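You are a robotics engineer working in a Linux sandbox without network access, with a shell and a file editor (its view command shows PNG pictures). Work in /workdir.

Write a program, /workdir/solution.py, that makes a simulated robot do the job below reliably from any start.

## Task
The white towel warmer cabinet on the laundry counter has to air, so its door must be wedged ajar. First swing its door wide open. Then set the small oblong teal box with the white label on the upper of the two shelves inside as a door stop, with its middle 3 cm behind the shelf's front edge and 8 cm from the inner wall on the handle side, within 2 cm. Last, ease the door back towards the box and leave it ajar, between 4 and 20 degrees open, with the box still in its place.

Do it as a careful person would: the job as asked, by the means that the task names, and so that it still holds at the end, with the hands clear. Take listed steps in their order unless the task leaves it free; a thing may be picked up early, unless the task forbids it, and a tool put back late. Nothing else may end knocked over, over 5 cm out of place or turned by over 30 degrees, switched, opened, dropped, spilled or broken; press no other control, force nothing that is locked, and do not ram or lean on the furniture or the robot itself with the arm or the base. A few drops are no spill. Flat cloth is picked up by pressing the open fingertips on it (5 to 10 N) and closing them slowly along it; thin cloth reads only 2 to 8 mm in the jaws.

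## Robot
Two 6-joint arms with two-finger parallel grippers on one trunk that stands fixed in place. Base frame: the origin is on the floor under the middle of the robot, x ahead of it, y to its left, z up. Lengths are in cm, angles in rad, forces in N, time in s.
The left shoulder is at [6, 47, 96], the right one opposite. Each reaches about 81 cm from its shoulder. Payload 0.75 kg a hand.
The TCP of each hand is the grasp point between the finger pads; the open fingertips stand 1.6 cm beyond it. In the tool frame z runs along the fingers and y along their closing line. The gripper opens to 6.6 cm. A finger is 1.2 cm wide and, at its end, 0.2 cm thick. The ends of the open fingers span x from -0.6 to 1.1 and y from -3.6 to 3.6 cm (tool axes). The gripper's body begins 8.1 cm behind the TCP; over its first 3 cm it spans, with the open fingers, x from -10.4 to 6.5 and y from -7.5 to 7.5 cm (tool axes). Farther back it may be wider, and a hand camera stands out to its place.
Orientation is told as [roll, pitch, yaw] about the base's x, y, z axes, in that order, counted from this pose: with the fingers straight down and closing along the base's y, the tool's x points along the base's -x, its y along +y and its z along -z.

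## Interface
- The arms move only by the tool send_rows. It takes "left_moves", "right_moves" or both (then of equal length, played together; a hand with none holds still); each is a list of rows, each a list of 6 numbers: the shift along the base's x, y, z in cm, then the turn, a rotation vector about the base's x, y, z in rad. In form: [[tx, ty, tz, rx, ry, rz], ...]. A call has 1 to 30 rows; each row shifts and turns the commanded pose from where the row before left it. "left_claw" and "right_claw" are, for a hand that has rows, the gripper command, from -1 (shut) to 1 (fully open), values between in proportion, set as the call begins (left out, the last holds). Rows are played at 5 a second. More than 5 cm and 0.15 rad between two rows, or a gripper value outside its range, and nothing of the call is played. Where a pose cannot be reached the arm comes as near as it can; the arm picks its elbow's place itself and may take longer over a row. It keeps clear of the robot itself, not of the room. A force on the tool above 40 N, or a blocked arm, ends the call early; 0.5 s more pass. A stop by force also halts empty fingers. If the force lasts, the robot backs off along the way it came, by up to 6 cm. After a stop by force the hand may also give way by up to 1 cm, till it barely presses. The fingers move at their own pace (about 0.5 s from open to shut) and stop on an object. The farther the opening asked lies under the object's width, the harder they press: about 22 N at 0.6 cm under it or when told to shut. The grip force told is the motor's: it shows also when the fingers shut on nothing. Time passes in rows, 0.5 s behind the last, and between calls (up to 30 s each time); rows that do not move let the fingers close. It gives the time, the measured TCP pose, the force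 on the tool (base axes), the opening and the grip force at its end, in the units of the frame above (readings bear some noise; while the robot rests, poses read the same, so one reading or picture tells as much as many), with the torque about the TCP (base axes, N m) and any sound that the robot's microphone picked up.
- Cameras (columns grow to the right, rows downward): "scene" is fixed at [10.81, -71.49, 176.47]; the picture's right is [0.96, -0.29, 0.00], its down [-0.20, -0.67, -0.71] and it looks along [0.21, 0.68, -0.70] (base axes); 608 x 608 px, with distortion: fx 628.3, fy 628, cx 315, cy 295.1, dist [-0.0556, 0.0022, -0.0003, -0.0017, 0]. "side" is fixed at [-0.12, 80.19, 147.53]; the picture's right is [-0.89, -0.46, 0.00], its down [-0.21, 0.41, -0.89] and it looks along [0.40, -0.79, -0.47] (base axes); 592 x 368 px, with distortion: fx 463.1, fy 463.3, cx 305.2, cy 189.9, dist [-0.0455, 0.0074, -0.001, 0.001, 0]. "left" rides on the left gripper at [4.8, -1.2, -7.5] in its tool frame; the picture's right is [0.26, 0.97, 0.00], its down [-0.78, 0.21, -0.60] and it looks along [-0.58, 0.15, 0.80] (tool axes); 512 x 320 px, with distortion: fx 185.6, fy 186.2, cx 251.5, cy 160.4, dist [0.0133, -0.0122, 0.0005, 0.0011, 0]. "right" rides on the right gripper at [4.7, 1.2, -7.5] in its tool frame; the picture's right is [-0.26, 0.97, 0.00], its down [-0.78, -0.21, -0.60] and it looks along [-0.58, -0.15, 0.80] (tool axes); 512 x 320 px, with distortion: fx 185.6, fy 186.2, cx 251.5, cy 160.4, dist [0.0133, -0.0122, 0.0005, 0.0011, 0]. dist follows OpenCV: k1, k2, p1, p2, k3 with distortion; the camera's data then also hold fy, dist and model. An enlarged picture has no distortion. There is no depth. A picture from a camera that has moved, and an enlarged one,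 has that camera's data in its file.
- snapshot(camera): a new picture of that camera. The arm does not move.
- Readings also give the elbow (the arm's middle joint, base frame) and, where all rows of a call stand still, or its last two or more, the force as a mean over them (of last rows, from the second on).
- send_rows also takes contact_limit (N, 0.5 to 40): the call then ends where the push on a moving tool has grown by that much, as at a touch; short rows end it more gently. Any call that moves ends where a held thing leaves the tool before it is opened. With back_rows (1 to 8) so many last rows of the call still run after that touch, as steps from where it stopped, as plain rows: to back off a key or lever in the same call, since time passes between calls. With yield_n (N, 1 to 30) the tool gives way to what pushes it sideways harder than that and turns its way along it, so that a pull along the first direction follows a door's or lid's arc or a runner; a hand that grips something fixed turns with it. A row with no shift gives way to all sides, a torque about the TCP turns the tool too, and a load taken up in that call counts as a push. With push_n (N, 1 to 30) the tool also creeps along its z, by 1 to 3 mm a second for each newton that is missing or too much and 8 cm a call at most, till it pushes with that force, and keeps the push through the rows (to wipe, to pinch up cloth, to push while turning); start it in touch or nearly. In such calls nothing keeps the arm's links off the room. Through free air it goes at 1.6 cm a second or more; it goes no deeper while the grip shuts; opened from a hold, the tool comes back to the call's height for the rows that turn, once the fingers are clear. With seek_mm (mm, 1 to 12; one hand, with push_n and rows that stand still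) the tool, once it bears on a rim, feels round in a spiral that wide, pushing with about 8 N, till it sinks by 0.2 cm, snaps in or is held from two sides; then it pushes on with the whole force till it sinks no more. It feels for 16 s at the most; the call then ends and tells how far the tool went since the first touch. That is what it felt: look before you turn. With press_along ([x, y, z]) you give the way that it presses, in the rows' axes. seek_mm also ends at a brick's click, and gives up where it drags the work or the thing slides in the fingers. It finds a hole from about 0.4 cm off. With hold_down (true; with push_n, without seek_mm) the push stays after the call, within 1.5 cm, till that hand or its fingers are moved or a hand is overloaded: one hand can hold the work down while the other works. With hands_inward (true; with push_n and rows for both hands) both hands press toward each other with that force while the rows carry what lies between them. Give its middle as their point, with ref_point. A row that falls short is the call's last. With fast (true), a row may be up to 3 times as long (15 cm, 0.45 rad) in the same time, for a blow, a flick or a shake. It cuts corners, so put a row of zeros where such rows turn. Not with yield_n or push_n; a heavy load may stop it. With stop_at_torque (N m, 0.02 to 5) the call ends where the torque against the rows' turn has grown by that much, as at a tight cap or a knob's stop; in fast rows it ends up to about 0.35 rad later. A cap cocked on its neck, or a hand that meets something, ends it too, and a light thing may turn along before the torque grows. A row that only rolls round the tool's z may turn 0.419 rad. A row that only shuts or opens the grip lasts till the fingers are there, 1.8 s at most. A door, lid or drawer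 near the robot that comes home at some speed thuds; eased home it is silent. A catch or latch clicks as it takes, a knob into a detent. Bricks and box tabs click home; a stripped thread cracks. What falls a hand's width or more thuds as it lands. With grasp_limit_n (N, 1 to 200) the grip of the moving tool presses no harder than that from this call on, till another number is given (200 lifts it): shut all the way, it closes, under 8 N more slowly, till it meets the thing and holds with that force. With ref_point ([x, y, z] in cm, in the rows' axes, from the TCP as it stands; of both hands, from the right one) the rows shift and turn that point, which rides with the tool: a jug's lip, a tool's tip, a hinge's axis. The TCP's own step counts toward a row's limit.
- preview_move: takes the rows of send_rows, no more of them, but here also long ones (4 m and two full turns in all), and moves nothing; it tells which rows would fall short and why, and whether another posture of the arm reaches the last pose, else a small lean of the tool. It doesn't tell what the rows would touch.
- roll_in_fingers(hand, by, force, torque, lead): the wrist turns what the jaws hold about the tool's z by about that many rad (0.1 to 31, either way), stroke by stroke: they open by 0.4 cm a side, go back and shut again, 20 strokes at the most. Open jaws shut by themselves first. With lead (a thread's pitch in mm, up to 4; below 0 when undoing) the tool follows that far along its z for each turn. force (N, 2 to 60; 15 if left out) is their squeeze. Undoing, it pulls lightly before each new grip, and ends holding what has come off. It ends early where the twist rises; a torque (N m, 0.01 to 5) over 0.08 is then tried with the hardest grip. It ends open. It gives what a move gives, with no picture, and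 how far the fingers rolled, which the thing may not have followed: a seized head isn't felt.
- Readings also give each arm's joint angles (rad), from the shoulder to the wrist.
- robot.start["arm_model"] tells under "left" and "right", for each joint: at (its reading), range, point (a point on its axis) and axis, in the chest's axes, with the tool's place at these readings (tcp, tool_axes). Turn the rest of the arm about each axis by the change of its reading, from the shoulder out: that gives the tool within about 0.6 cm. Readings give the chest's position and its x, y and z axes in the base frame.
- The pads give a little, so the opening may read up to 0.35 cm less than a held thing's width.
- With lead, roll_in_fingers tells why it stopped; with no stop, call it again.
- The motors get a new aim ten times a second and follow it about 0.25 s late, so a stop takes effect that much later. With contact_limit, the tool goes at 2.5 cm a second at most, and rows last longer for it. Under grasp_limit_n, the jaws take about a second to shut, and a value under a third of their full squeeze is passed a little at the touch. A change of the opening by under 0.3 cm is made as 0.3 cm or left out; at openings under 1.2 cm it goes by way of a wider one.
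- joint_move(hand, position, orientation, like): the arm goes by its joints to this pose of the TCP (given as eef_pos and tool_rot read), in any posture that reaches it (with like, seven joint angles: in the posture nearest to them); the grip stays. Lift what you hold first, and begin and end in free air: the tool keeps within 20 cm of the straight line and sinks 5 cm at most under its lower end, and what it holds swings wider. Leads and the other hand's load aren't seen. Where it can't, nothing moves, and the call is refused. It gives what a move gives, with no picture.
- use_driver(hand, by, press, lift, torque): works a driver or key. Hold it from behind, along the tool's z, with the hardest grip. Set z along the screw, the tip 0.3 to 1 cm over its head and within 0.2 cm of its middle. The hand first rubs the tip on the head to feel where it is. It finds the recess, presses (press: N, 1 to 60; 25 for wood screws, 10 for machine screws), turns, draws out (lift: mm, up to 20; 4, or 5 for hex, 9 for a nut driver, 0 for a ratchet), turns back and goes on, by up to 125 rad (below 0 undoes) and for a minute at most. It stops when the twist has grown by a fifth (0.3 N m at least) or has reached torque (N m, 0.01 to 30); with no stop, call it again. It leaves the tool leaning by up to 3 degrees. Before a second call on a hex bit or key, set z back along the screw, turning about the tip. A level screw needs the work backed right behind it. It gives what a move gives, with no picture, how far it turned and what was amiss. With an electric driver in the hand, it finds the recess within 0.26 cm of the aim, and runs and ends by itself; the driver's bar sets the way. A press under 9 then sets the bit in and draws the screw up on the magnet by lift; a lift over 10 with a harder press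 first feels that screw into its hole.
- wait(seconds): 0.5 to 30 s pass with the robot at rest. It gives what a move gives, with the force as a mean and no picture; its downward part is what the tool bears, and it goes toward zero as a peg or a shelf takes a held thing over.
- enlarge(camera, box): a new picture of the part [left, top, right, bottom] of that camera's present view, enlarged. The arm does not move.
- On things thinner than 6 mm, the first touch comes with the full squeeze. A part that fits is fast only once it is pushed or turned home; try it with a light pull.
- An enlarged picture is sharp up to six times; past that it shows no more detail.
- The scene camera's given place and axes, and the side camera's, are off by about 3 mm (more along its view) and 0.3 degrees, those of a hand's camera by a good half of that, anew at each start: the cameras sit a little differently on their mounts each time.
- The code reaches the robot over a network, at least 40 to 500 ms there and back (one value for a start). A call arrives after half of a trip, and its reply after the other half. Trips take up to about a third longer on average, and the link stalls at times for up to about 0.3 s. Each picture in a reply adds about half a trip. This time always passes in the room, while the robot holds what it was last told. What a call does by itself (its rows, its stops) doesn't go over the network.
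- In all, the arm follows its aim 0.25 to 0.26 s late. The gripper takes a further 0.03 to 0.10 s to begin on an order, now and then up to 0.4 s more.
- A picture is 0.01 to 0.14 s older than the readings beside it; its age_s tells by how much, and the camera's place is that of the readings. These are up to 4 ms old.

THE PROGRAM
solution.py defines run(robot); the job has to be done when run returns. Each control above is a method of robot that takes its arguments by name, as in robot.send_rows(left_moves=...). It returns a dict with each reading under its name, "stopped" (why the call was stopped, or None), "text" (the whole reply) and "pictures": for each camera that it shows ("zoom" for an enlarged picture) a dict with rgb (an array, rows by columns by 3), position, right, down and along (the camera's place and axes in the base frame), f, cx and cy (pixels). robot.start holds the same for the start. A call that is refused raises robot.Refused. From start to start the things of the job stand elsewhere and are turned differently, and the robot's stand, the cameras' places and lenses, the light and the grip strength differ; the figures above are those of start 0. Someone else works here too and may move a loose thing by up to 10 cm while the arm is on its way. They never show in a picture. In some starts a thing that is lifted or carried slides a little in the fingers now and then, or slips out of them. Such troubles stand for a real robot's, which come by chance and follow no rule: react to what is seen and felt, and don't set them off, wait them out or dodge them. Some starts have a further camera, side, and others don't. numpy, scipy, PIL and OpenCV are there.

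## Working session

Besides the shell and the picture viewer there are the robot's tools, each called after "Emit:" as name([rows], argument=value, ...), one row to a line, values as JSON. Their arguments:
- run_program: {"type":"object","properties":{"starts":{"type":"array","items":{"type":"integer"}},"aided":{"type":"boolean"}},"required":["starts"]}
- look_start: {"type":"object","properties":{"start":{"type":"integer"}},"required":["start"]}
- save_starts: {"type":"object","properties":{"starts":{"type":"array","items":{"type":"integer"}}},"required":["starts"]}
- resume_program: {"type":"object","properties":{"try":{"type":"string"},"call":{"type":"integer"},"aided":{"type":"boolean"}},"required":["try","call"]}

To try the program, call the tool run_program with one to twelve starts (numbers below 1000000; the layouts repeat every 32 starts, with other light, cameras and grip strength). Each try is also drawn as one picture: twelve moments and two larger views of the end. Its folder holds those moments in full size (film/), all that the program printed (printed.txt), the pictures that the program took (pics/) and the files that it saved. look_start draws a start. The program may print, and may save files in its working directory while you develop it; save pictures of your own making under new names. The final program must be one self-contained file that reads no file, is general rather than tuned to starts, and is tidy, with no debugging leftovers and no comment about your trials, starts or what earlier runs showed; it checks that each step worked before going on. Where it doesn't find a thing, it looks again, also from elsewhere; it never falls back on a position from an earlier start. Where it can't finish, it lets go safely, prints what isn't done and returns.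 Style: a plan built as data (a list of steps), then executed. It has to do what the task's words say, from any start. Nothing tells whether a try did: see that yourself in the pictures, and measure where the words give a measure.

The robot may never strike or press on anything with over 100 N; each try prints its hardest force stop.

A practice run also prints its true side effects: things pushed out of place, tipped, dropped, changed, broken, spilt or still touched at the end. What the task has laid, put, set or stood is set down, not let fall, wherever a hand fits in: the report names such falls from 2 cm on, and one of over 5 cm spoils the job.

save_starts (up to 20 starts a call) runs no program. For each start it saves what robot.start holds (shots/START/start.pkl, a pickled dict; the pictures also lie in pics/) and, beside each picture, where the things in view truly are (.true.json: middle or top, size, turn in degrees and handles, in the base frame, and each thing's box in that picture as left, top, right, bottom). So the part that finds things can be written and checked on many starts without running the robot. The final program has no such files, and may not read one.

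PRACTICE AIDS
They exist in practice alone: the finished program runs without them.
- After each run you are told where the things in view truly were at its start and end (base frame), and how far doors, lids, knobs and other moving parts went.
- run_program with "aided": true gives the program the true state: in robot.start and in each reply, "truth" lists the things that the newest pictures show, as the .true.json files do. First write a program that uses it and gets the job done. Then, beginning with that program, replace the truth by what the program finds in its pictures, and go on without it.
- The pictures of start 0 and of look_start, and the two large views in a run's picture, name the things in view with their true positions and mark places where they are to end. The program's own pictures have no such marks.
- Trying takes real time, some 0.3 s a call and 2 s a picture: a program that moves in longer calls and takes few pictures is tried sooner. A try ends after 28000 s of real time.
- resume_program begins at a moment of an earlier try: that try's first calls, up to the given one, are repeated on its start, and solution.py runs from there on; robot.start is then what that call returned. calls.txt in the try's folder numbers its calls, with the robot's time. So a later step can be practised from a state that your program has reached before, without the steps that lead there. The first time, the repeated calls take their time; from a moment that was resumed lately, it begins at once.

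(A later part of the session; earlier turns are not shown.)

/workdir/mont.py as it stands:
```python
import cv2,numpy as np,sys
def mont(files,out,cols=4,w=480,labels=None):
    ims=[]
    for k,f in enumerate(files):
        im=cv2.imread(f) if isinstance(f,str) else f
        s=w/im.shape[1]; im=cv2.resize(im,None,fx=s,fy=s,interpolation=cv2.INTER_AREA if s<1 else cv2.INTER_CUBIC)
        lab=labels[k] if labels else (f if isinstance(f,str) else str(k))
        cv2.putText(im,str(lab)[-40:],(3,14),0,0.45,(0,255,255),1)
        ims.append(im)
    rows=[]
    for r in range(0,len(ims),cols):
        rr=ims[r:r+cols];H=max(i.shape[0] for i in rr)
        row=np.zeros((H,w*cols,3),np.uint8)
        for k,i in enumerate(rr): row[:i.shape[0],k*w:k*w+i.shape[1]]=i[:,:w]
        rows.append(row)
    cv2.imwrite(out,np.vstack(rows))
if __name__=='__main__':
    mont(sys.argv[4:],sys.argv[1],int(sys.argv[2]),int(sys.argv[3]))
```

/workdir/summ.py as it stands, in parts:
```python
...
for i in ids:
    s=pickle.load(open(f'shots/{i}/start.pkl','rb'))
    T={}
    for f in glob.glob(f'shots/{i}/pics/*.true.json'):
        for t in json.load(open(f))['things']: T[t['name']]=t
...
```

View /workdir/v/a.png

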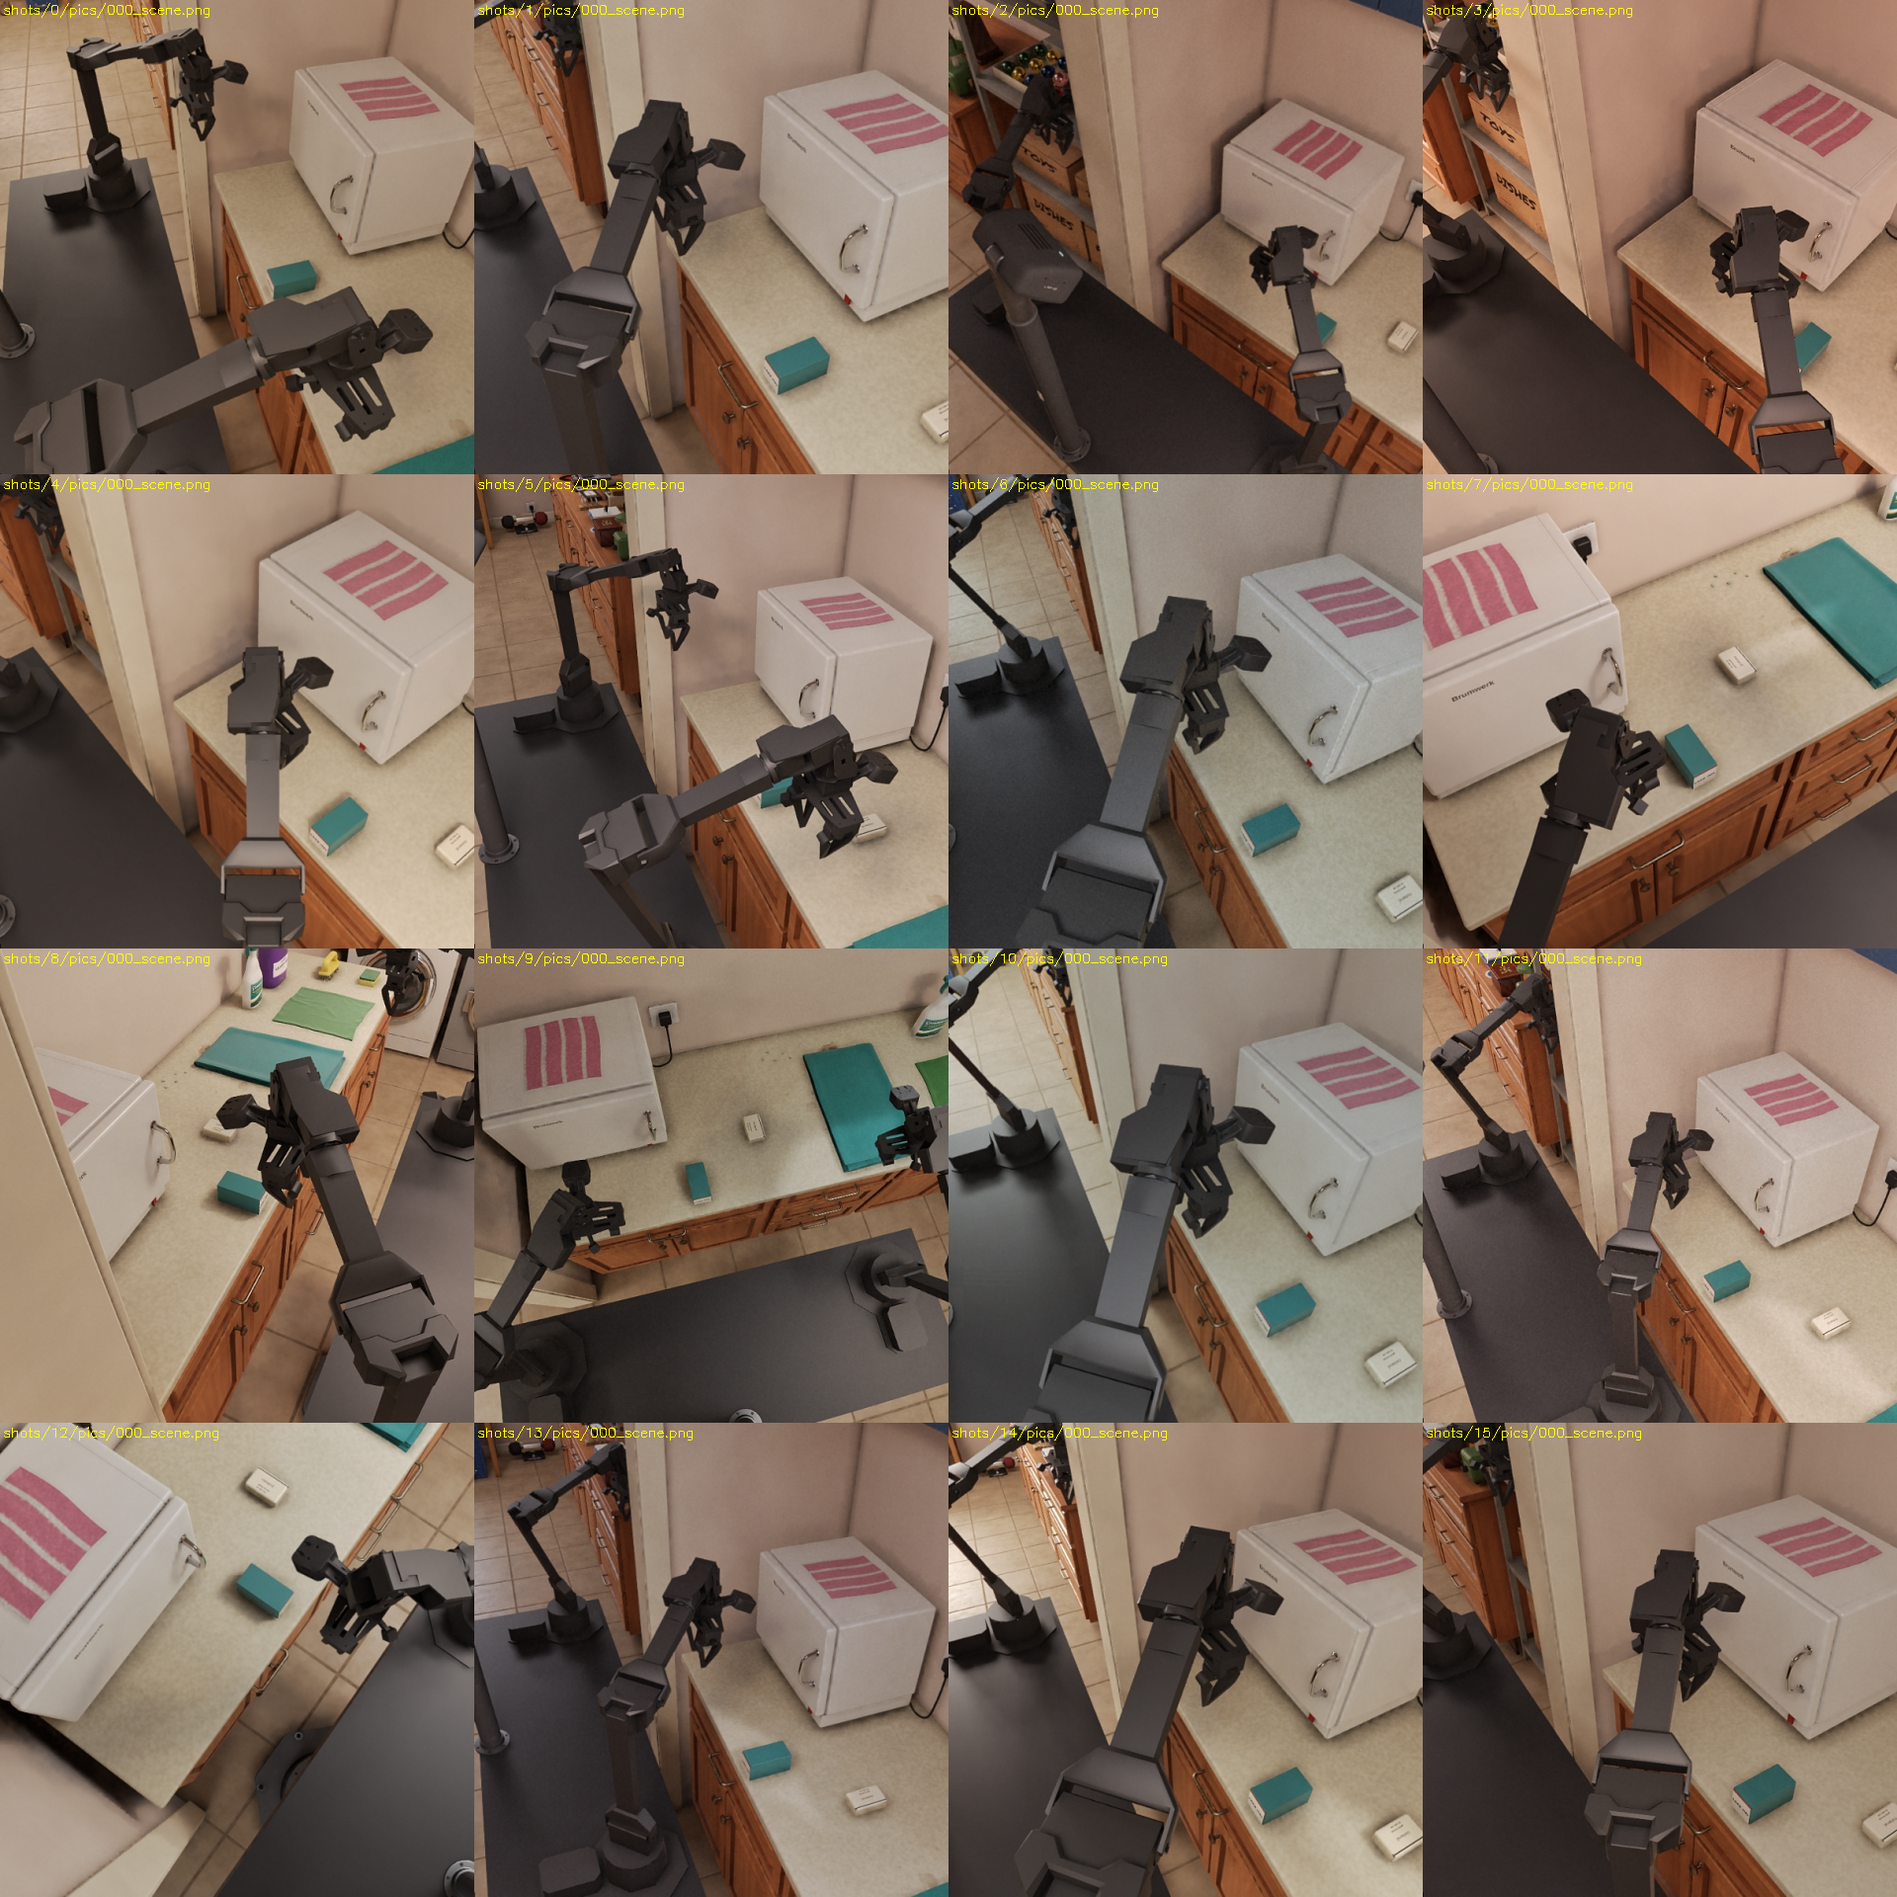

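View /workdir/v/b.png

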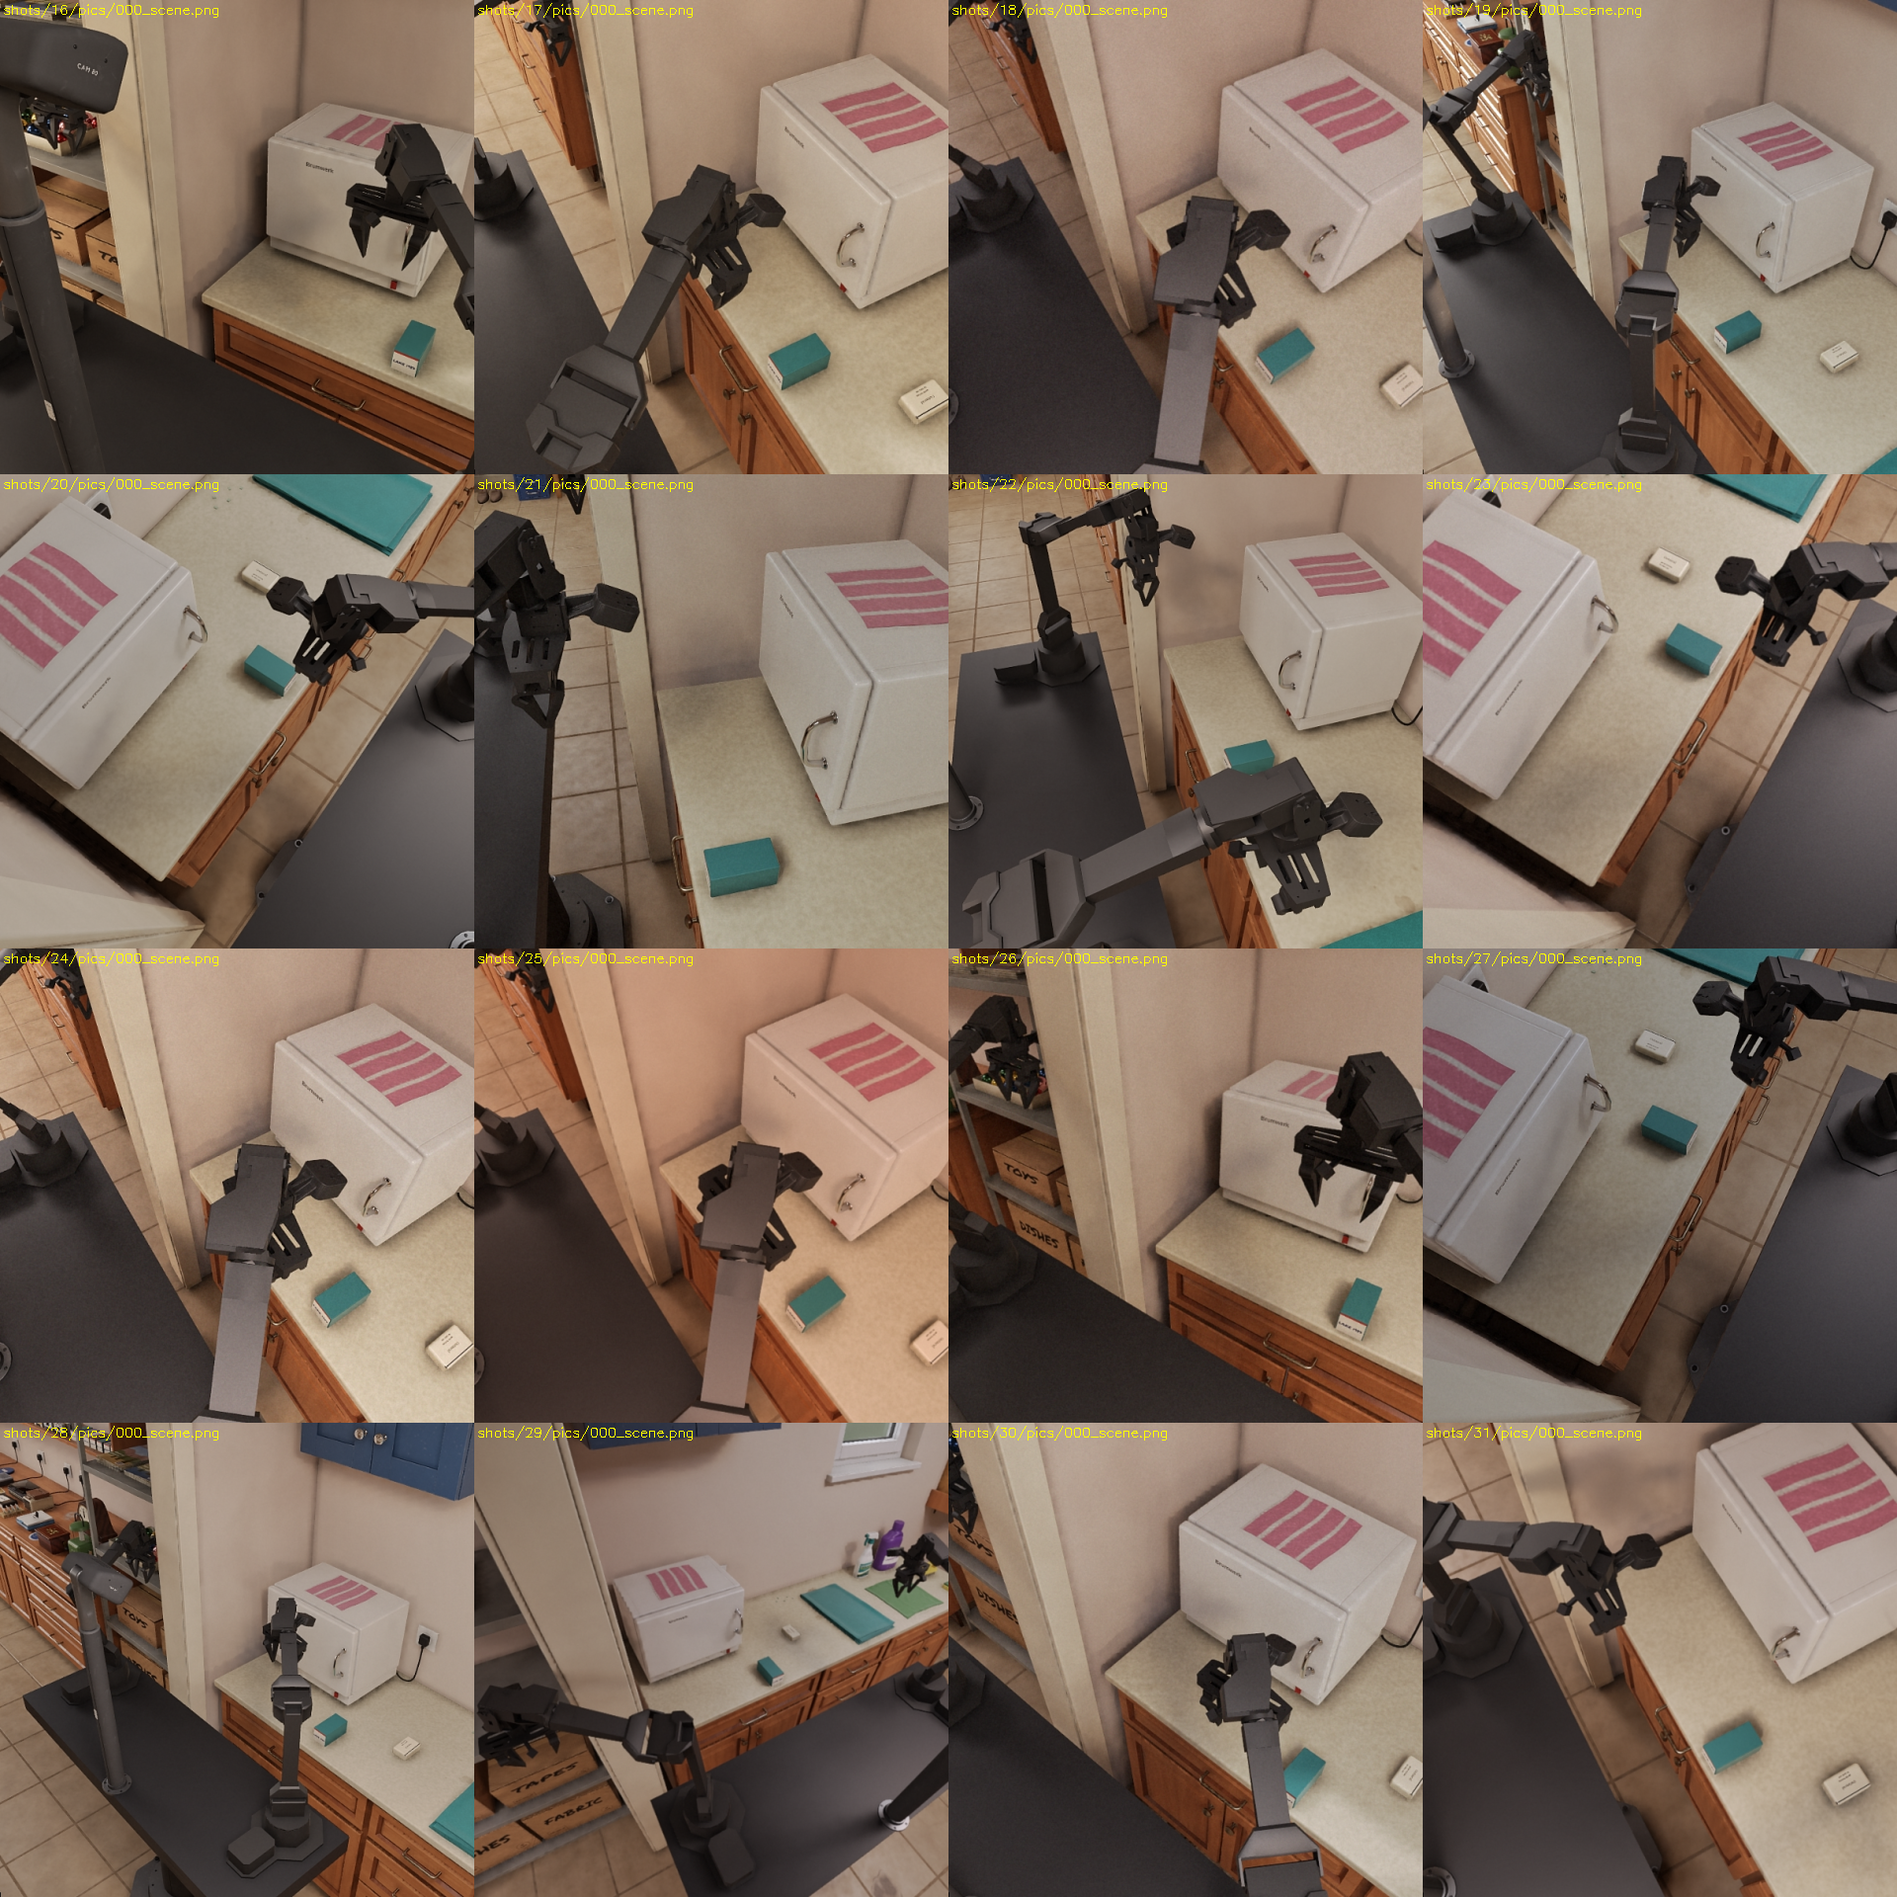

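```bash
cd /workdir && cat > solution.py <<'E'
import numpy as np, cv2
def proj(p,X):
    d=np.atleast_2d(X)-p['position']
    z=d@p['along'];return np.stack([d@p['right']/z*p['f']+p['cx'],d@p['down']/z*p['f']+p['cy']],1)
def run(robot):
    s=robot.start
    print(s.get('truth'))
    print([a for a in dir(robot) if not a.startswith('_')])
    T={t['name']:t for t in s['truth']}
    piv=np.array(T['towel warmer door']['pivot']);piv[2]=0
    for cam in ('scene','side'):
        for c,r in (([-2,-38.3,101],12),([10,-21,100],36),(np.array(T['slide box']['centre'])-piv,10)):
            p=s['pictures'][cam]
            X=piv+c
            uv=proj(p,X)[0];h=r*p['f']/((X-p['position'])@p['along'])
            try:
                o=robot.enlarge(camera=cam,box=[int(uv[0]-h),int(uv[1]-h),int(uv[0]+h),int(uv[1]+h)])
                print(o['text'],{k:(v if k!='rgb' else v.shape) for k,v in o['pictures']['zoom'].items()},list(o))
            except robot.Refused as e: print('refused',e)
    o=robot.preview_move(right_moves=[[10,0,0,0,-1.0,0]])
    print(o)
    o=robot.send_rows(right_moves=[[0,0,1,0,0,0]]*3)
    print(o['text'],list(o),list(o['pictures']))
    o=robot.wait(seconds=0.5)
    print(o['text'],list(o),list(o['pictures']))
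E
```

```text
(no output)
```

Emit:
run_program(starts=[0], aided=true)

```text
start 0: the program ran to its end; ended at 5 s after 9 calls; force stops 0; side effects: none; picture: runs/003_start0/film.png
truly, at the start (base frame, cm): towel warmer door middle [61.3, 23.9, 100.9], turned to 0.0 degrees (shut 0.0, open 110.0); slide box middle [44.0, -0.8, 83.7], turned -90.0 degrees
truly, at the end (base frame, cm): towel warmer door middle [61.3, 23.9, 100.9], turned to 0.0 degrees (shut 0.0, open 110.0); slide box middle [44.0, -0.8, 83.7], turned -90.0 degrees
truly, parts that move: towel warmer door turns from 0 (shut) to 110 (open) degrees: 0 at the start, 0 to 0 on the way, 0 at the end
aw': -90.0, 'tilt': 0, 'foot_top_z': [81.0, 86.5]}], 'pictures': {}}
time_s: 3.6
left_eef_pos: [27.95, 21.8, 116.39]
left_tool_rot: [0.009, 0.007, 0.0]
left_wrist_force: [1.7, -2.1, 3.3]
left_wrist_torque: [0.16, 0.2, 0.03]
left_grip_width: 6.59
left_gripper_force: 0.1
left_joint angles: [0.855, -0.017, 0.0, 1.237, 0.0, 1.932, 0.853]
left_elbow: [9.61, 42.89, 126.07]
right_eef_pos: [29.92, -46.95, 118.94]
right_tool_rot: [0.0, 0.004, -0.002]
right_wrist_force: [-8.5, -0.3, -12.1]
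right_wrist_torque: [0.1, -0.35, 0.09]
right_grip_width: 6.59
right_gripper_force: 0.1
right_joint angles: [0.002, -0.304, 0.0, 1.445, 0.002, 2.005, 0.002]
right_elbow: [2.7, -47.02, 126.4]
right joints allow a turn about the tool's z of: [2.967, -2.967]
chest position: [0.02, 0.01, 95.99]
chest axes: [[1.0, 0.0, 0.0], [0.0, 1.0, 0.0], [0.0, 0.0, 1.0]] ['stopped', 'text', 'time_s', 'left_eef_pos', 'left_tool_rot', 'left_wrist_force', 'left_wrist_torque', 'left_grip_width', 'left_gripper_force', 'left_joint angles', 'left_elbow', 'right_eef_pos', 'right_tool_rot', 'right_wrist_force', 'right_wrist_torque', 'right_grip_width', 'right_gripper_force', 'right_joint angles', 'right_elbow', "right joints allow a turn about the tool's z of", 'chest position', 'chest axes', 'truth', 'pictures'] []
time_s: 5.0
left_eef_pos: [27.95, 21.8, 116.38]
left_tool_rot: [0.009, 0.007, 0.0]
left_wrist_force: [1.7, -2.2, 2.5]
left_mean force: [1.59, -1.71, 3.26]
left_wrist_torque: [0.13, 0.21, -0.02]
left_grip_width: 6.59
left_gripper_force: 0.2
left_joint angles: [0.855, -0.017, 0.0, 1.237, 0.0, 1.93, 0.853]
left_elbow: [9.61, 42.89, 126.07]
right_eef_pos: [29.91, -46.93, 118.99]
right_tool_rot: [0.0, 0.004, -0.002]
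right_wrist_force: [-8.5, 0.1, -10.3]
right_mean force: [-8.28, -0.4, -11.41]
right_wrist_torque: [0.06, -0.37, 0.03]
right_grip_width: 6.59
right_gripper_force: 0.1
right_joint angles: [0.002, -0.304, 0.0, 1.442, 0.0, 2.007, 0.002]
right_elbow: [2.7, -47.02, 126.4]
chest position: [0.02, 0.01, 95.99]
chest axes: [[1.0, 0.0, 0.0], [0.0, 1.0, 0.0], [0.0, 0.0, 1.0]] ['stopped', 'text', 'time_s', 'left_eef_pos', 'left_tool_rot', 'left_wrist_force', 'left_mean force', 'left_wrist_torque', 'left_grip_width', 'left_gripper_force', 'left_joint angles', 'left_elbow', 'right_eef_pos', 'right_tool_rot', 'right_wrist_force', 'right_mean force', 'right_wrist_torque', 'right_grip_width', 'right_gripper_force', 'right_joint angles', 'right_elbow', 'chest position', 'chest axes', 'truth', 'pictures'] []
```

```bash
cd /workdir && ls -R runs/003_start0 | head -40; cat runs/003_start0/calls.txt; grep -v "^left_\|^right_\|^chest" runs/003_start0/printed.txt | cut -c1-700; python3 mont.py v/a.png 3 600 runs/003_start0/pics/*zoom*.png
```

```text
runs/003_start0:
calls.txt
film
film.png
pics
printed.txt
solution.py

runs/003_start0/film:
00_0s.png
01_0s.png
02_0s.png
03_0s.png
04_0s.png
05_0s.png
06_5s.png
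07_5s.png
08_5s.png
09_5s.png
10_5s.png
11_5s.png

runs/003_start0/pics:
000_left.json
000_left.png
000_right.json
000_right.png
000_scene.json
000_scene.png
000_side.json
000_side.png
001_zoom.json
001_zoom.png
002_zoom.json
002_zoom.png
003_zoom.json
003_zoom.png
004_zoom.json
004_zoom.png
1 0.2 s enlarge
2 0.9 s enlarge
3 1.3 s enlarge
4 1.9 s enlarge
5 2.3 s preview_move
6 3.6 s send_rows
7 5.0 s wait
[{'name': 'towel warmer door', 'centre': [61.3, 23.9, 100.9], 'handles': [[55.9, 6.5, 101.0]], 'moves': 'turns', 'axis': [0.0, 0.0, -1.0], 'pivot': [59.9, 44.8, 98.0], 'now': 0.0, 'shut_open': [0.0, 110.0]}, {'name': 'slide box', 'centre': [44.0, -0.8, 83.7], 'size': [5.6, 11.0, 5.5], 'yaw': -90.0, 'tilt': 0, 'foot_top_z': [81.0, 86.5]}]
['Refused', 'start']
4.61 times; it has an f, cx and cy of its own {'position': array([ 10.81, -71.49, 176.47]), 'right': array([ 0.957 , -0.2902,  0.    ]), 'down': array([-0.2032, -0.6701, -0.7139]), 'along': array([ 0.2072,  0.6831, -0.7003]), 'f': 2893.8, 'cx': -257.1, 'cy': 506.5, 'age_s': 0.096, 'rgb': (608, 608, 3)} ['stopped', 'text', '4.61 times; it has an f, cx and cy of its own', 'truth', 'pictures']
refused 626 is not a number from 0 to 608
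5.76 times; it has an f, cx and cy of its own {'position': array([ 10.81, -71.49, 176.47]), 'right': array([ 0.957 , -0.2902,  0.    ]), 'down': array([-0.2032, -0.6701, -0.7139]), 'along': array([ 0.2072,  0.6831, -0.7003]), 'f': 3619.0, 'cx': -34.9, 'cy': -60.1, 'age_s': 0.09, 'rgb': (608, 608, 3)} ['stopped', 'text', '5.76 times; it has an f, cx and cy of its own', 'truth', 'pictures']
3.44 times; it has an f, cx and cy of its own {'position': array([-1.2000e-01,  8.0190e+01,  1.4753e+02]), 'right': array([-0.8898, -0.4564,  0.    ]), 'down': array([-0.2125,  0.4143, -0.885 ]), 'along': array([ 0.4039, -0.7875, -0.4656]), 'f': 1592.6, 'cx': 576.5, 'cy': 213.7, 'age_s': 0.092, 'rgb': (373, 592, 3)} ['stopped', 'text', '3.44 times; it has an f, cx and cy of its own', 'truth', 'pictures']
refused -49 is not a number from 0 to 592
4.48 times; it has an f, cx and cy of its own {'position': array([-1.2000e-01,  8.0190e+01,  1.4753e+02]), 'right': array([-0.8898, -0.4564,  0.    ]), 'down': array([-0.2125,  0.4143, -0.885 ]), 'along': array([ 0.4039, -0.7875, -0.4656]), 'f': 2074.9, 'cx': 339.7, 'cy': -63.3, 'age_s': 0.09, 'rgb': (373, 592, 3)} ['stopped', 'text', '4.48 times; it has an f, cx and cy of its own', 'truth', 'pictures']
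{'stopped': None, 'text': 'every row is in reach', 'every row is in reach': '', 'truth': [{'name': 'towel warmer door', 'centre': [61.3, 23.9, 100.9], 'handles': [[55.9, 6.5, 101.0]], 'moves': 'turns', 'axis': [0.0, 0.0, -1.0], 'pivot': [59.9, 44.8, 98.0], 'now': 0.0, 'shut_open': [0.0, 110.0]}, {'name': 'slide box', 'centre': [44.0, -0.8, 83.7], 'size': [5.6, 11.0, 5.5], 'yaw': -90.0, 'tilt': 0, 'foot_top_z': [81.0, 86.5]}], 'pictures': {}}
time_s: 3.6
right joints allow a turn about the tool's z of: [2.967, -2.967]
time_s: 5.0
```

View /workdir/v/a.png

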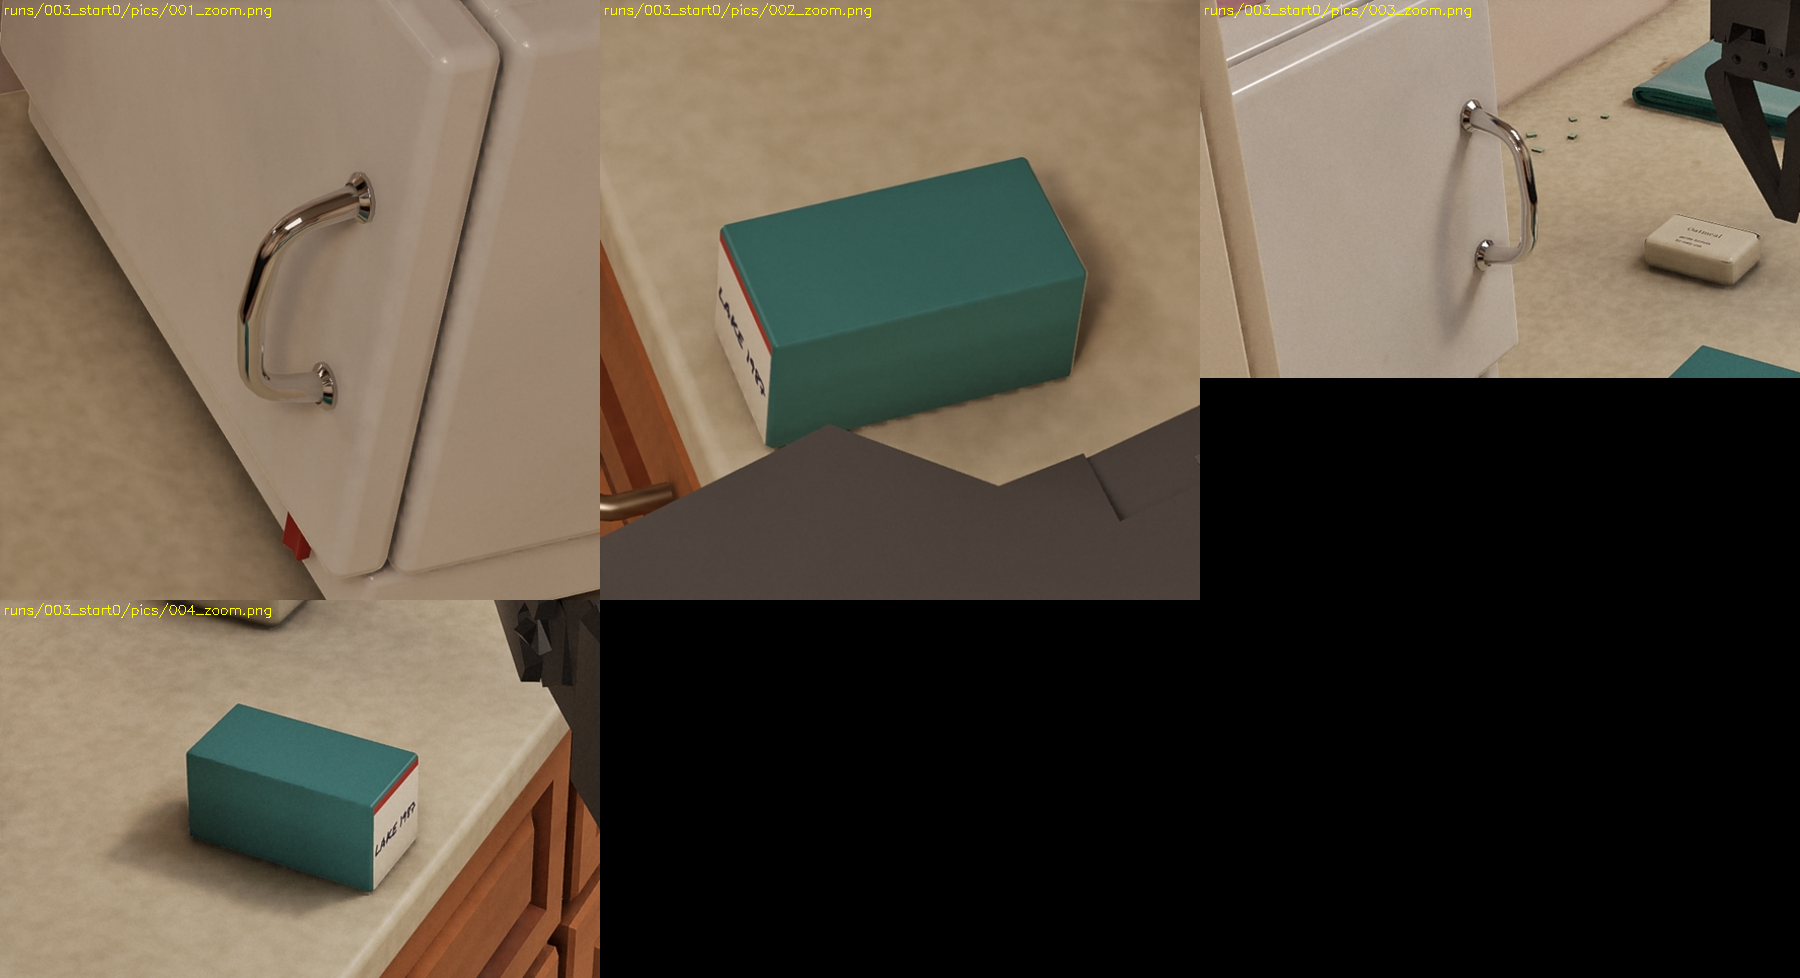

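```bash
cd /workdir && cat > dev.py <<'E'
import pickle,json,glob,numpy as np,os,cv2
def load(i):
    s=pickle.load(open(f'shots/{i}/start.pkl','rb'))
    T={}
    for f in glob.glob(f'shots/{i}/pics/*.true.json'):
        for t in json.load(open(f))['things']: T[t['name']]=t
    return s,T
def loadpic(f):
    p=json.load(open(f.replace('.png','.json')))
    p={k:(np.array(v) if isinstance(v,list) else v) for k,v in p.items()}
    p['rgb']=cv2.imread(f)[:,:,::-1].copy();return p
def proj(p,X):
    d=np.asarray(X,float)-p['position']
    z=d@p['along'];x=d@p['right']/z;y=d@p['down']/z
    if 'dist' in p:
        k1,k2,p1,p2,k3=p['dist'];r2=x*x+y*y;g=1+r2*(k1+r2*(k2+r2*k3))
        x,y=x*g+2*p1*x*y+p2*(r2+2*x*x),y*g+p1*(r2+2*y*y)+2*p2*x*y
    return np.stack([x*p['f']+p['cx'],y*p.get('fy',p['f'])+p['cy']],-1)
def ray(p,uv):
    K=np.array([[p['f'],0,p['cx']],[0,p.get('fy',p['f']),p['cy']],[0,0,1]])
    n=cv2.undistortPoints(np.array(uv,float).reshape(-1,1,2),K,np.array(p.get('dist',np.zeros(5)),float)).reshape(-1,2)
    d=n[:,:1]*p['right']+n[:,1:]*p['down']+p['along']
    return d/np.linalg.norm(d,axis=1,keepdims=True)
def ortho(p,org,a,b,ra,rb,s):
    A,B=np.meshgrid(np.arange(ra[0],ra[1],np.sign(ra[1]-ra[0])/s),np.arange(rb[0],rb[1],np.sign(rb[1]-rb[0])/s))
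    X=np.array(org,float)+A[...,None]*np.array(a)+B[...,None]*np.array(b)
    uv=proj(p,X).astype(np.float32)
    im=cv2.remap(p['rgb'],uv[...,0],uv[...,1],cv2.INTER_CUBIC).astype(np.float32)
    H,W=p['rgb'].shape[:2]
    bad=(uv[...,0]<0)|(uv[...,1]<0)|(uv[...,0]>W-1)|(uv[...,1]>H-1)
    im[bad]=np.nan
    return im
def grid(im,ra,rb,s,step=5):
    im=np.nan_to_num(im).clip(0,255).astype(np.uint8)[:,:,::-1].copy()
    for v in range(-200,200,step):
        x=int(round((v-ra[0])*s*np.sign(ra[1]-ra[0])))
        if 0<=x<im.shape[1]: cv2.putText(im,str(v),(x+2,10),0,0.35,(0,255,255));im[::4,x]=(255,0,0)
        y=int(round((v-rb[0])*s*np.sign(rb[1]-rb[0])))
        if 0<=y<im.shape[0]: cv2.putText(im,str(v),(0,y-2),0,0.35,(0,255,255));im[y,::4]=(255,0,0)
    return im
E
cat > o1.py <<'E'
from dev import *
import warnings;warnings.simplefilter('ignore')
D=[load(i) for i in range(32)]
def med(org,a,b,ra,rb,s,sel=lambda p,piv:True):
    L=[]
    for st,T in D:
        piv=np.array(T['towel warmer door']['pivot']);piv[2]=0
        for c in('scene','side'):
            p=st['pictures'][c]
            if sel(p,piv): L.append(ortho(p,piv+org,a,b,ra,rb,s).astype(np.float16))
    L=np.array(L);out=np.zeros(L.shape[1:],np.float32)
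    for r in range(0,L.shape[1],50): out[r:r+50]=np.nanmedian(L[:,r:r+50].astype(np.float32),0)
    return grid(out,ra,rb,s)
cv2.imwrite('v/o_front.png',med([0,0,0],[0,1,0],[0,0,1],(10,-50),(122,78),14))
cv2.imwrite('v/o_top.png',med([0,0,116.8],[0,1,0],[1,0,0],(10,-50),(40,-4),14))
cv2.imwrite('v/o_counter.png',med([0,0,81],[0,1,0],[1,0,0],(25,-115),(45,-35),6))
cv2.imwrite('v/o_side.png',med([0,-41.8,0],[1,0,0],[0,0,1],(-10,50),(122,78),14,lambda p,piv:p['position'][1]<piv[1]-70))
from mont import mont
mont(['v/o_front.png','v/o_top.png','v/o_side.png','v/o_counter.png'],'v/a.png',2,840,['']*4)
E
python3 o1.py
```

```text
(no output)
```

View /workdir/v/a.png

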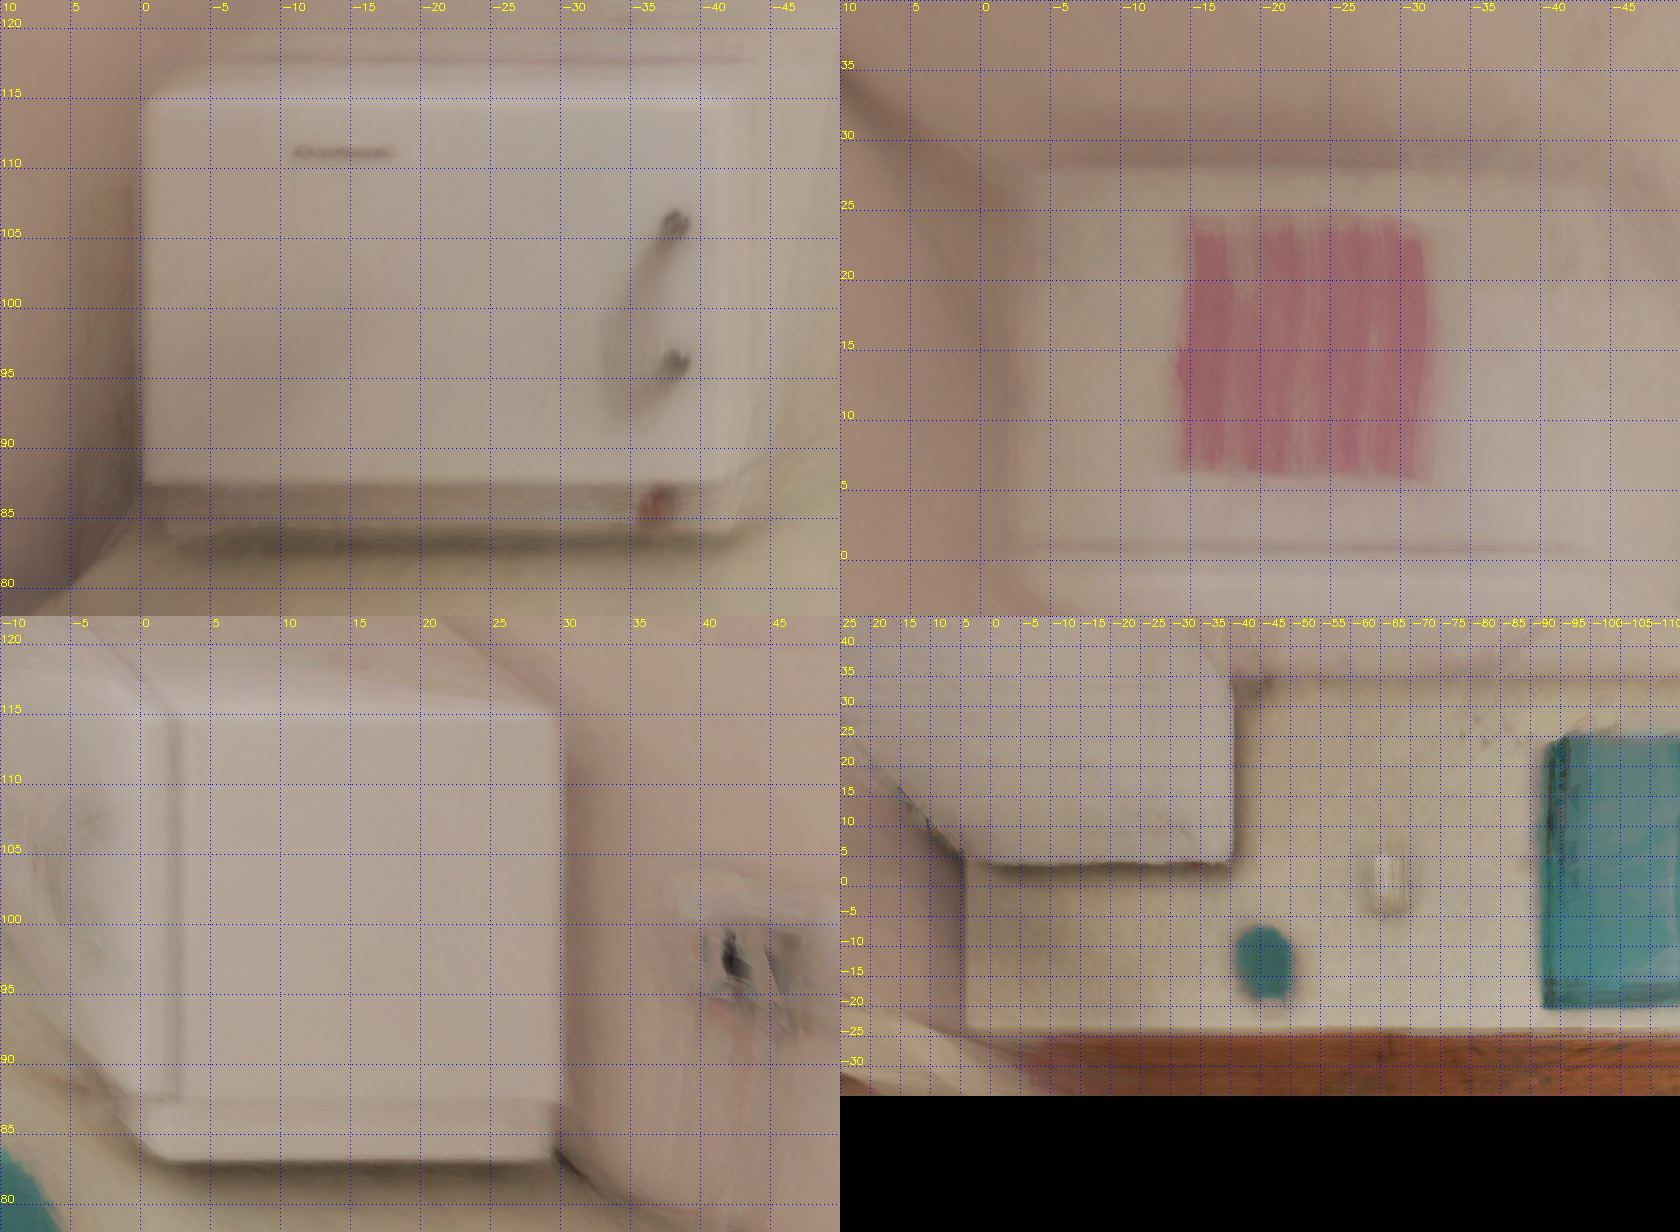

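```bash
cd /workdir && cat > o2.py <<'E'
exec(open('o1.py').read().split("cv2.imwrite")[0])
fs=[]
for v in (5,7,9,11):
    f=f'v/o_w{v}.png';fs.append(f)
    cv2.imwrite(f,med([0,v,0],[1,0,0],[0,0,1],(-50,45),(150,50),5,lambda p,piv:p['position'][1]<piv[1]-20))
from mont import mont
mont(fs,'v/a.png',4,475)
E
python3 o2.py; python3 mont.py v/b.png 3 600 shots/{2,29,8,26,12,23}/pics/000_scene.png
```

```text
(no output)
```

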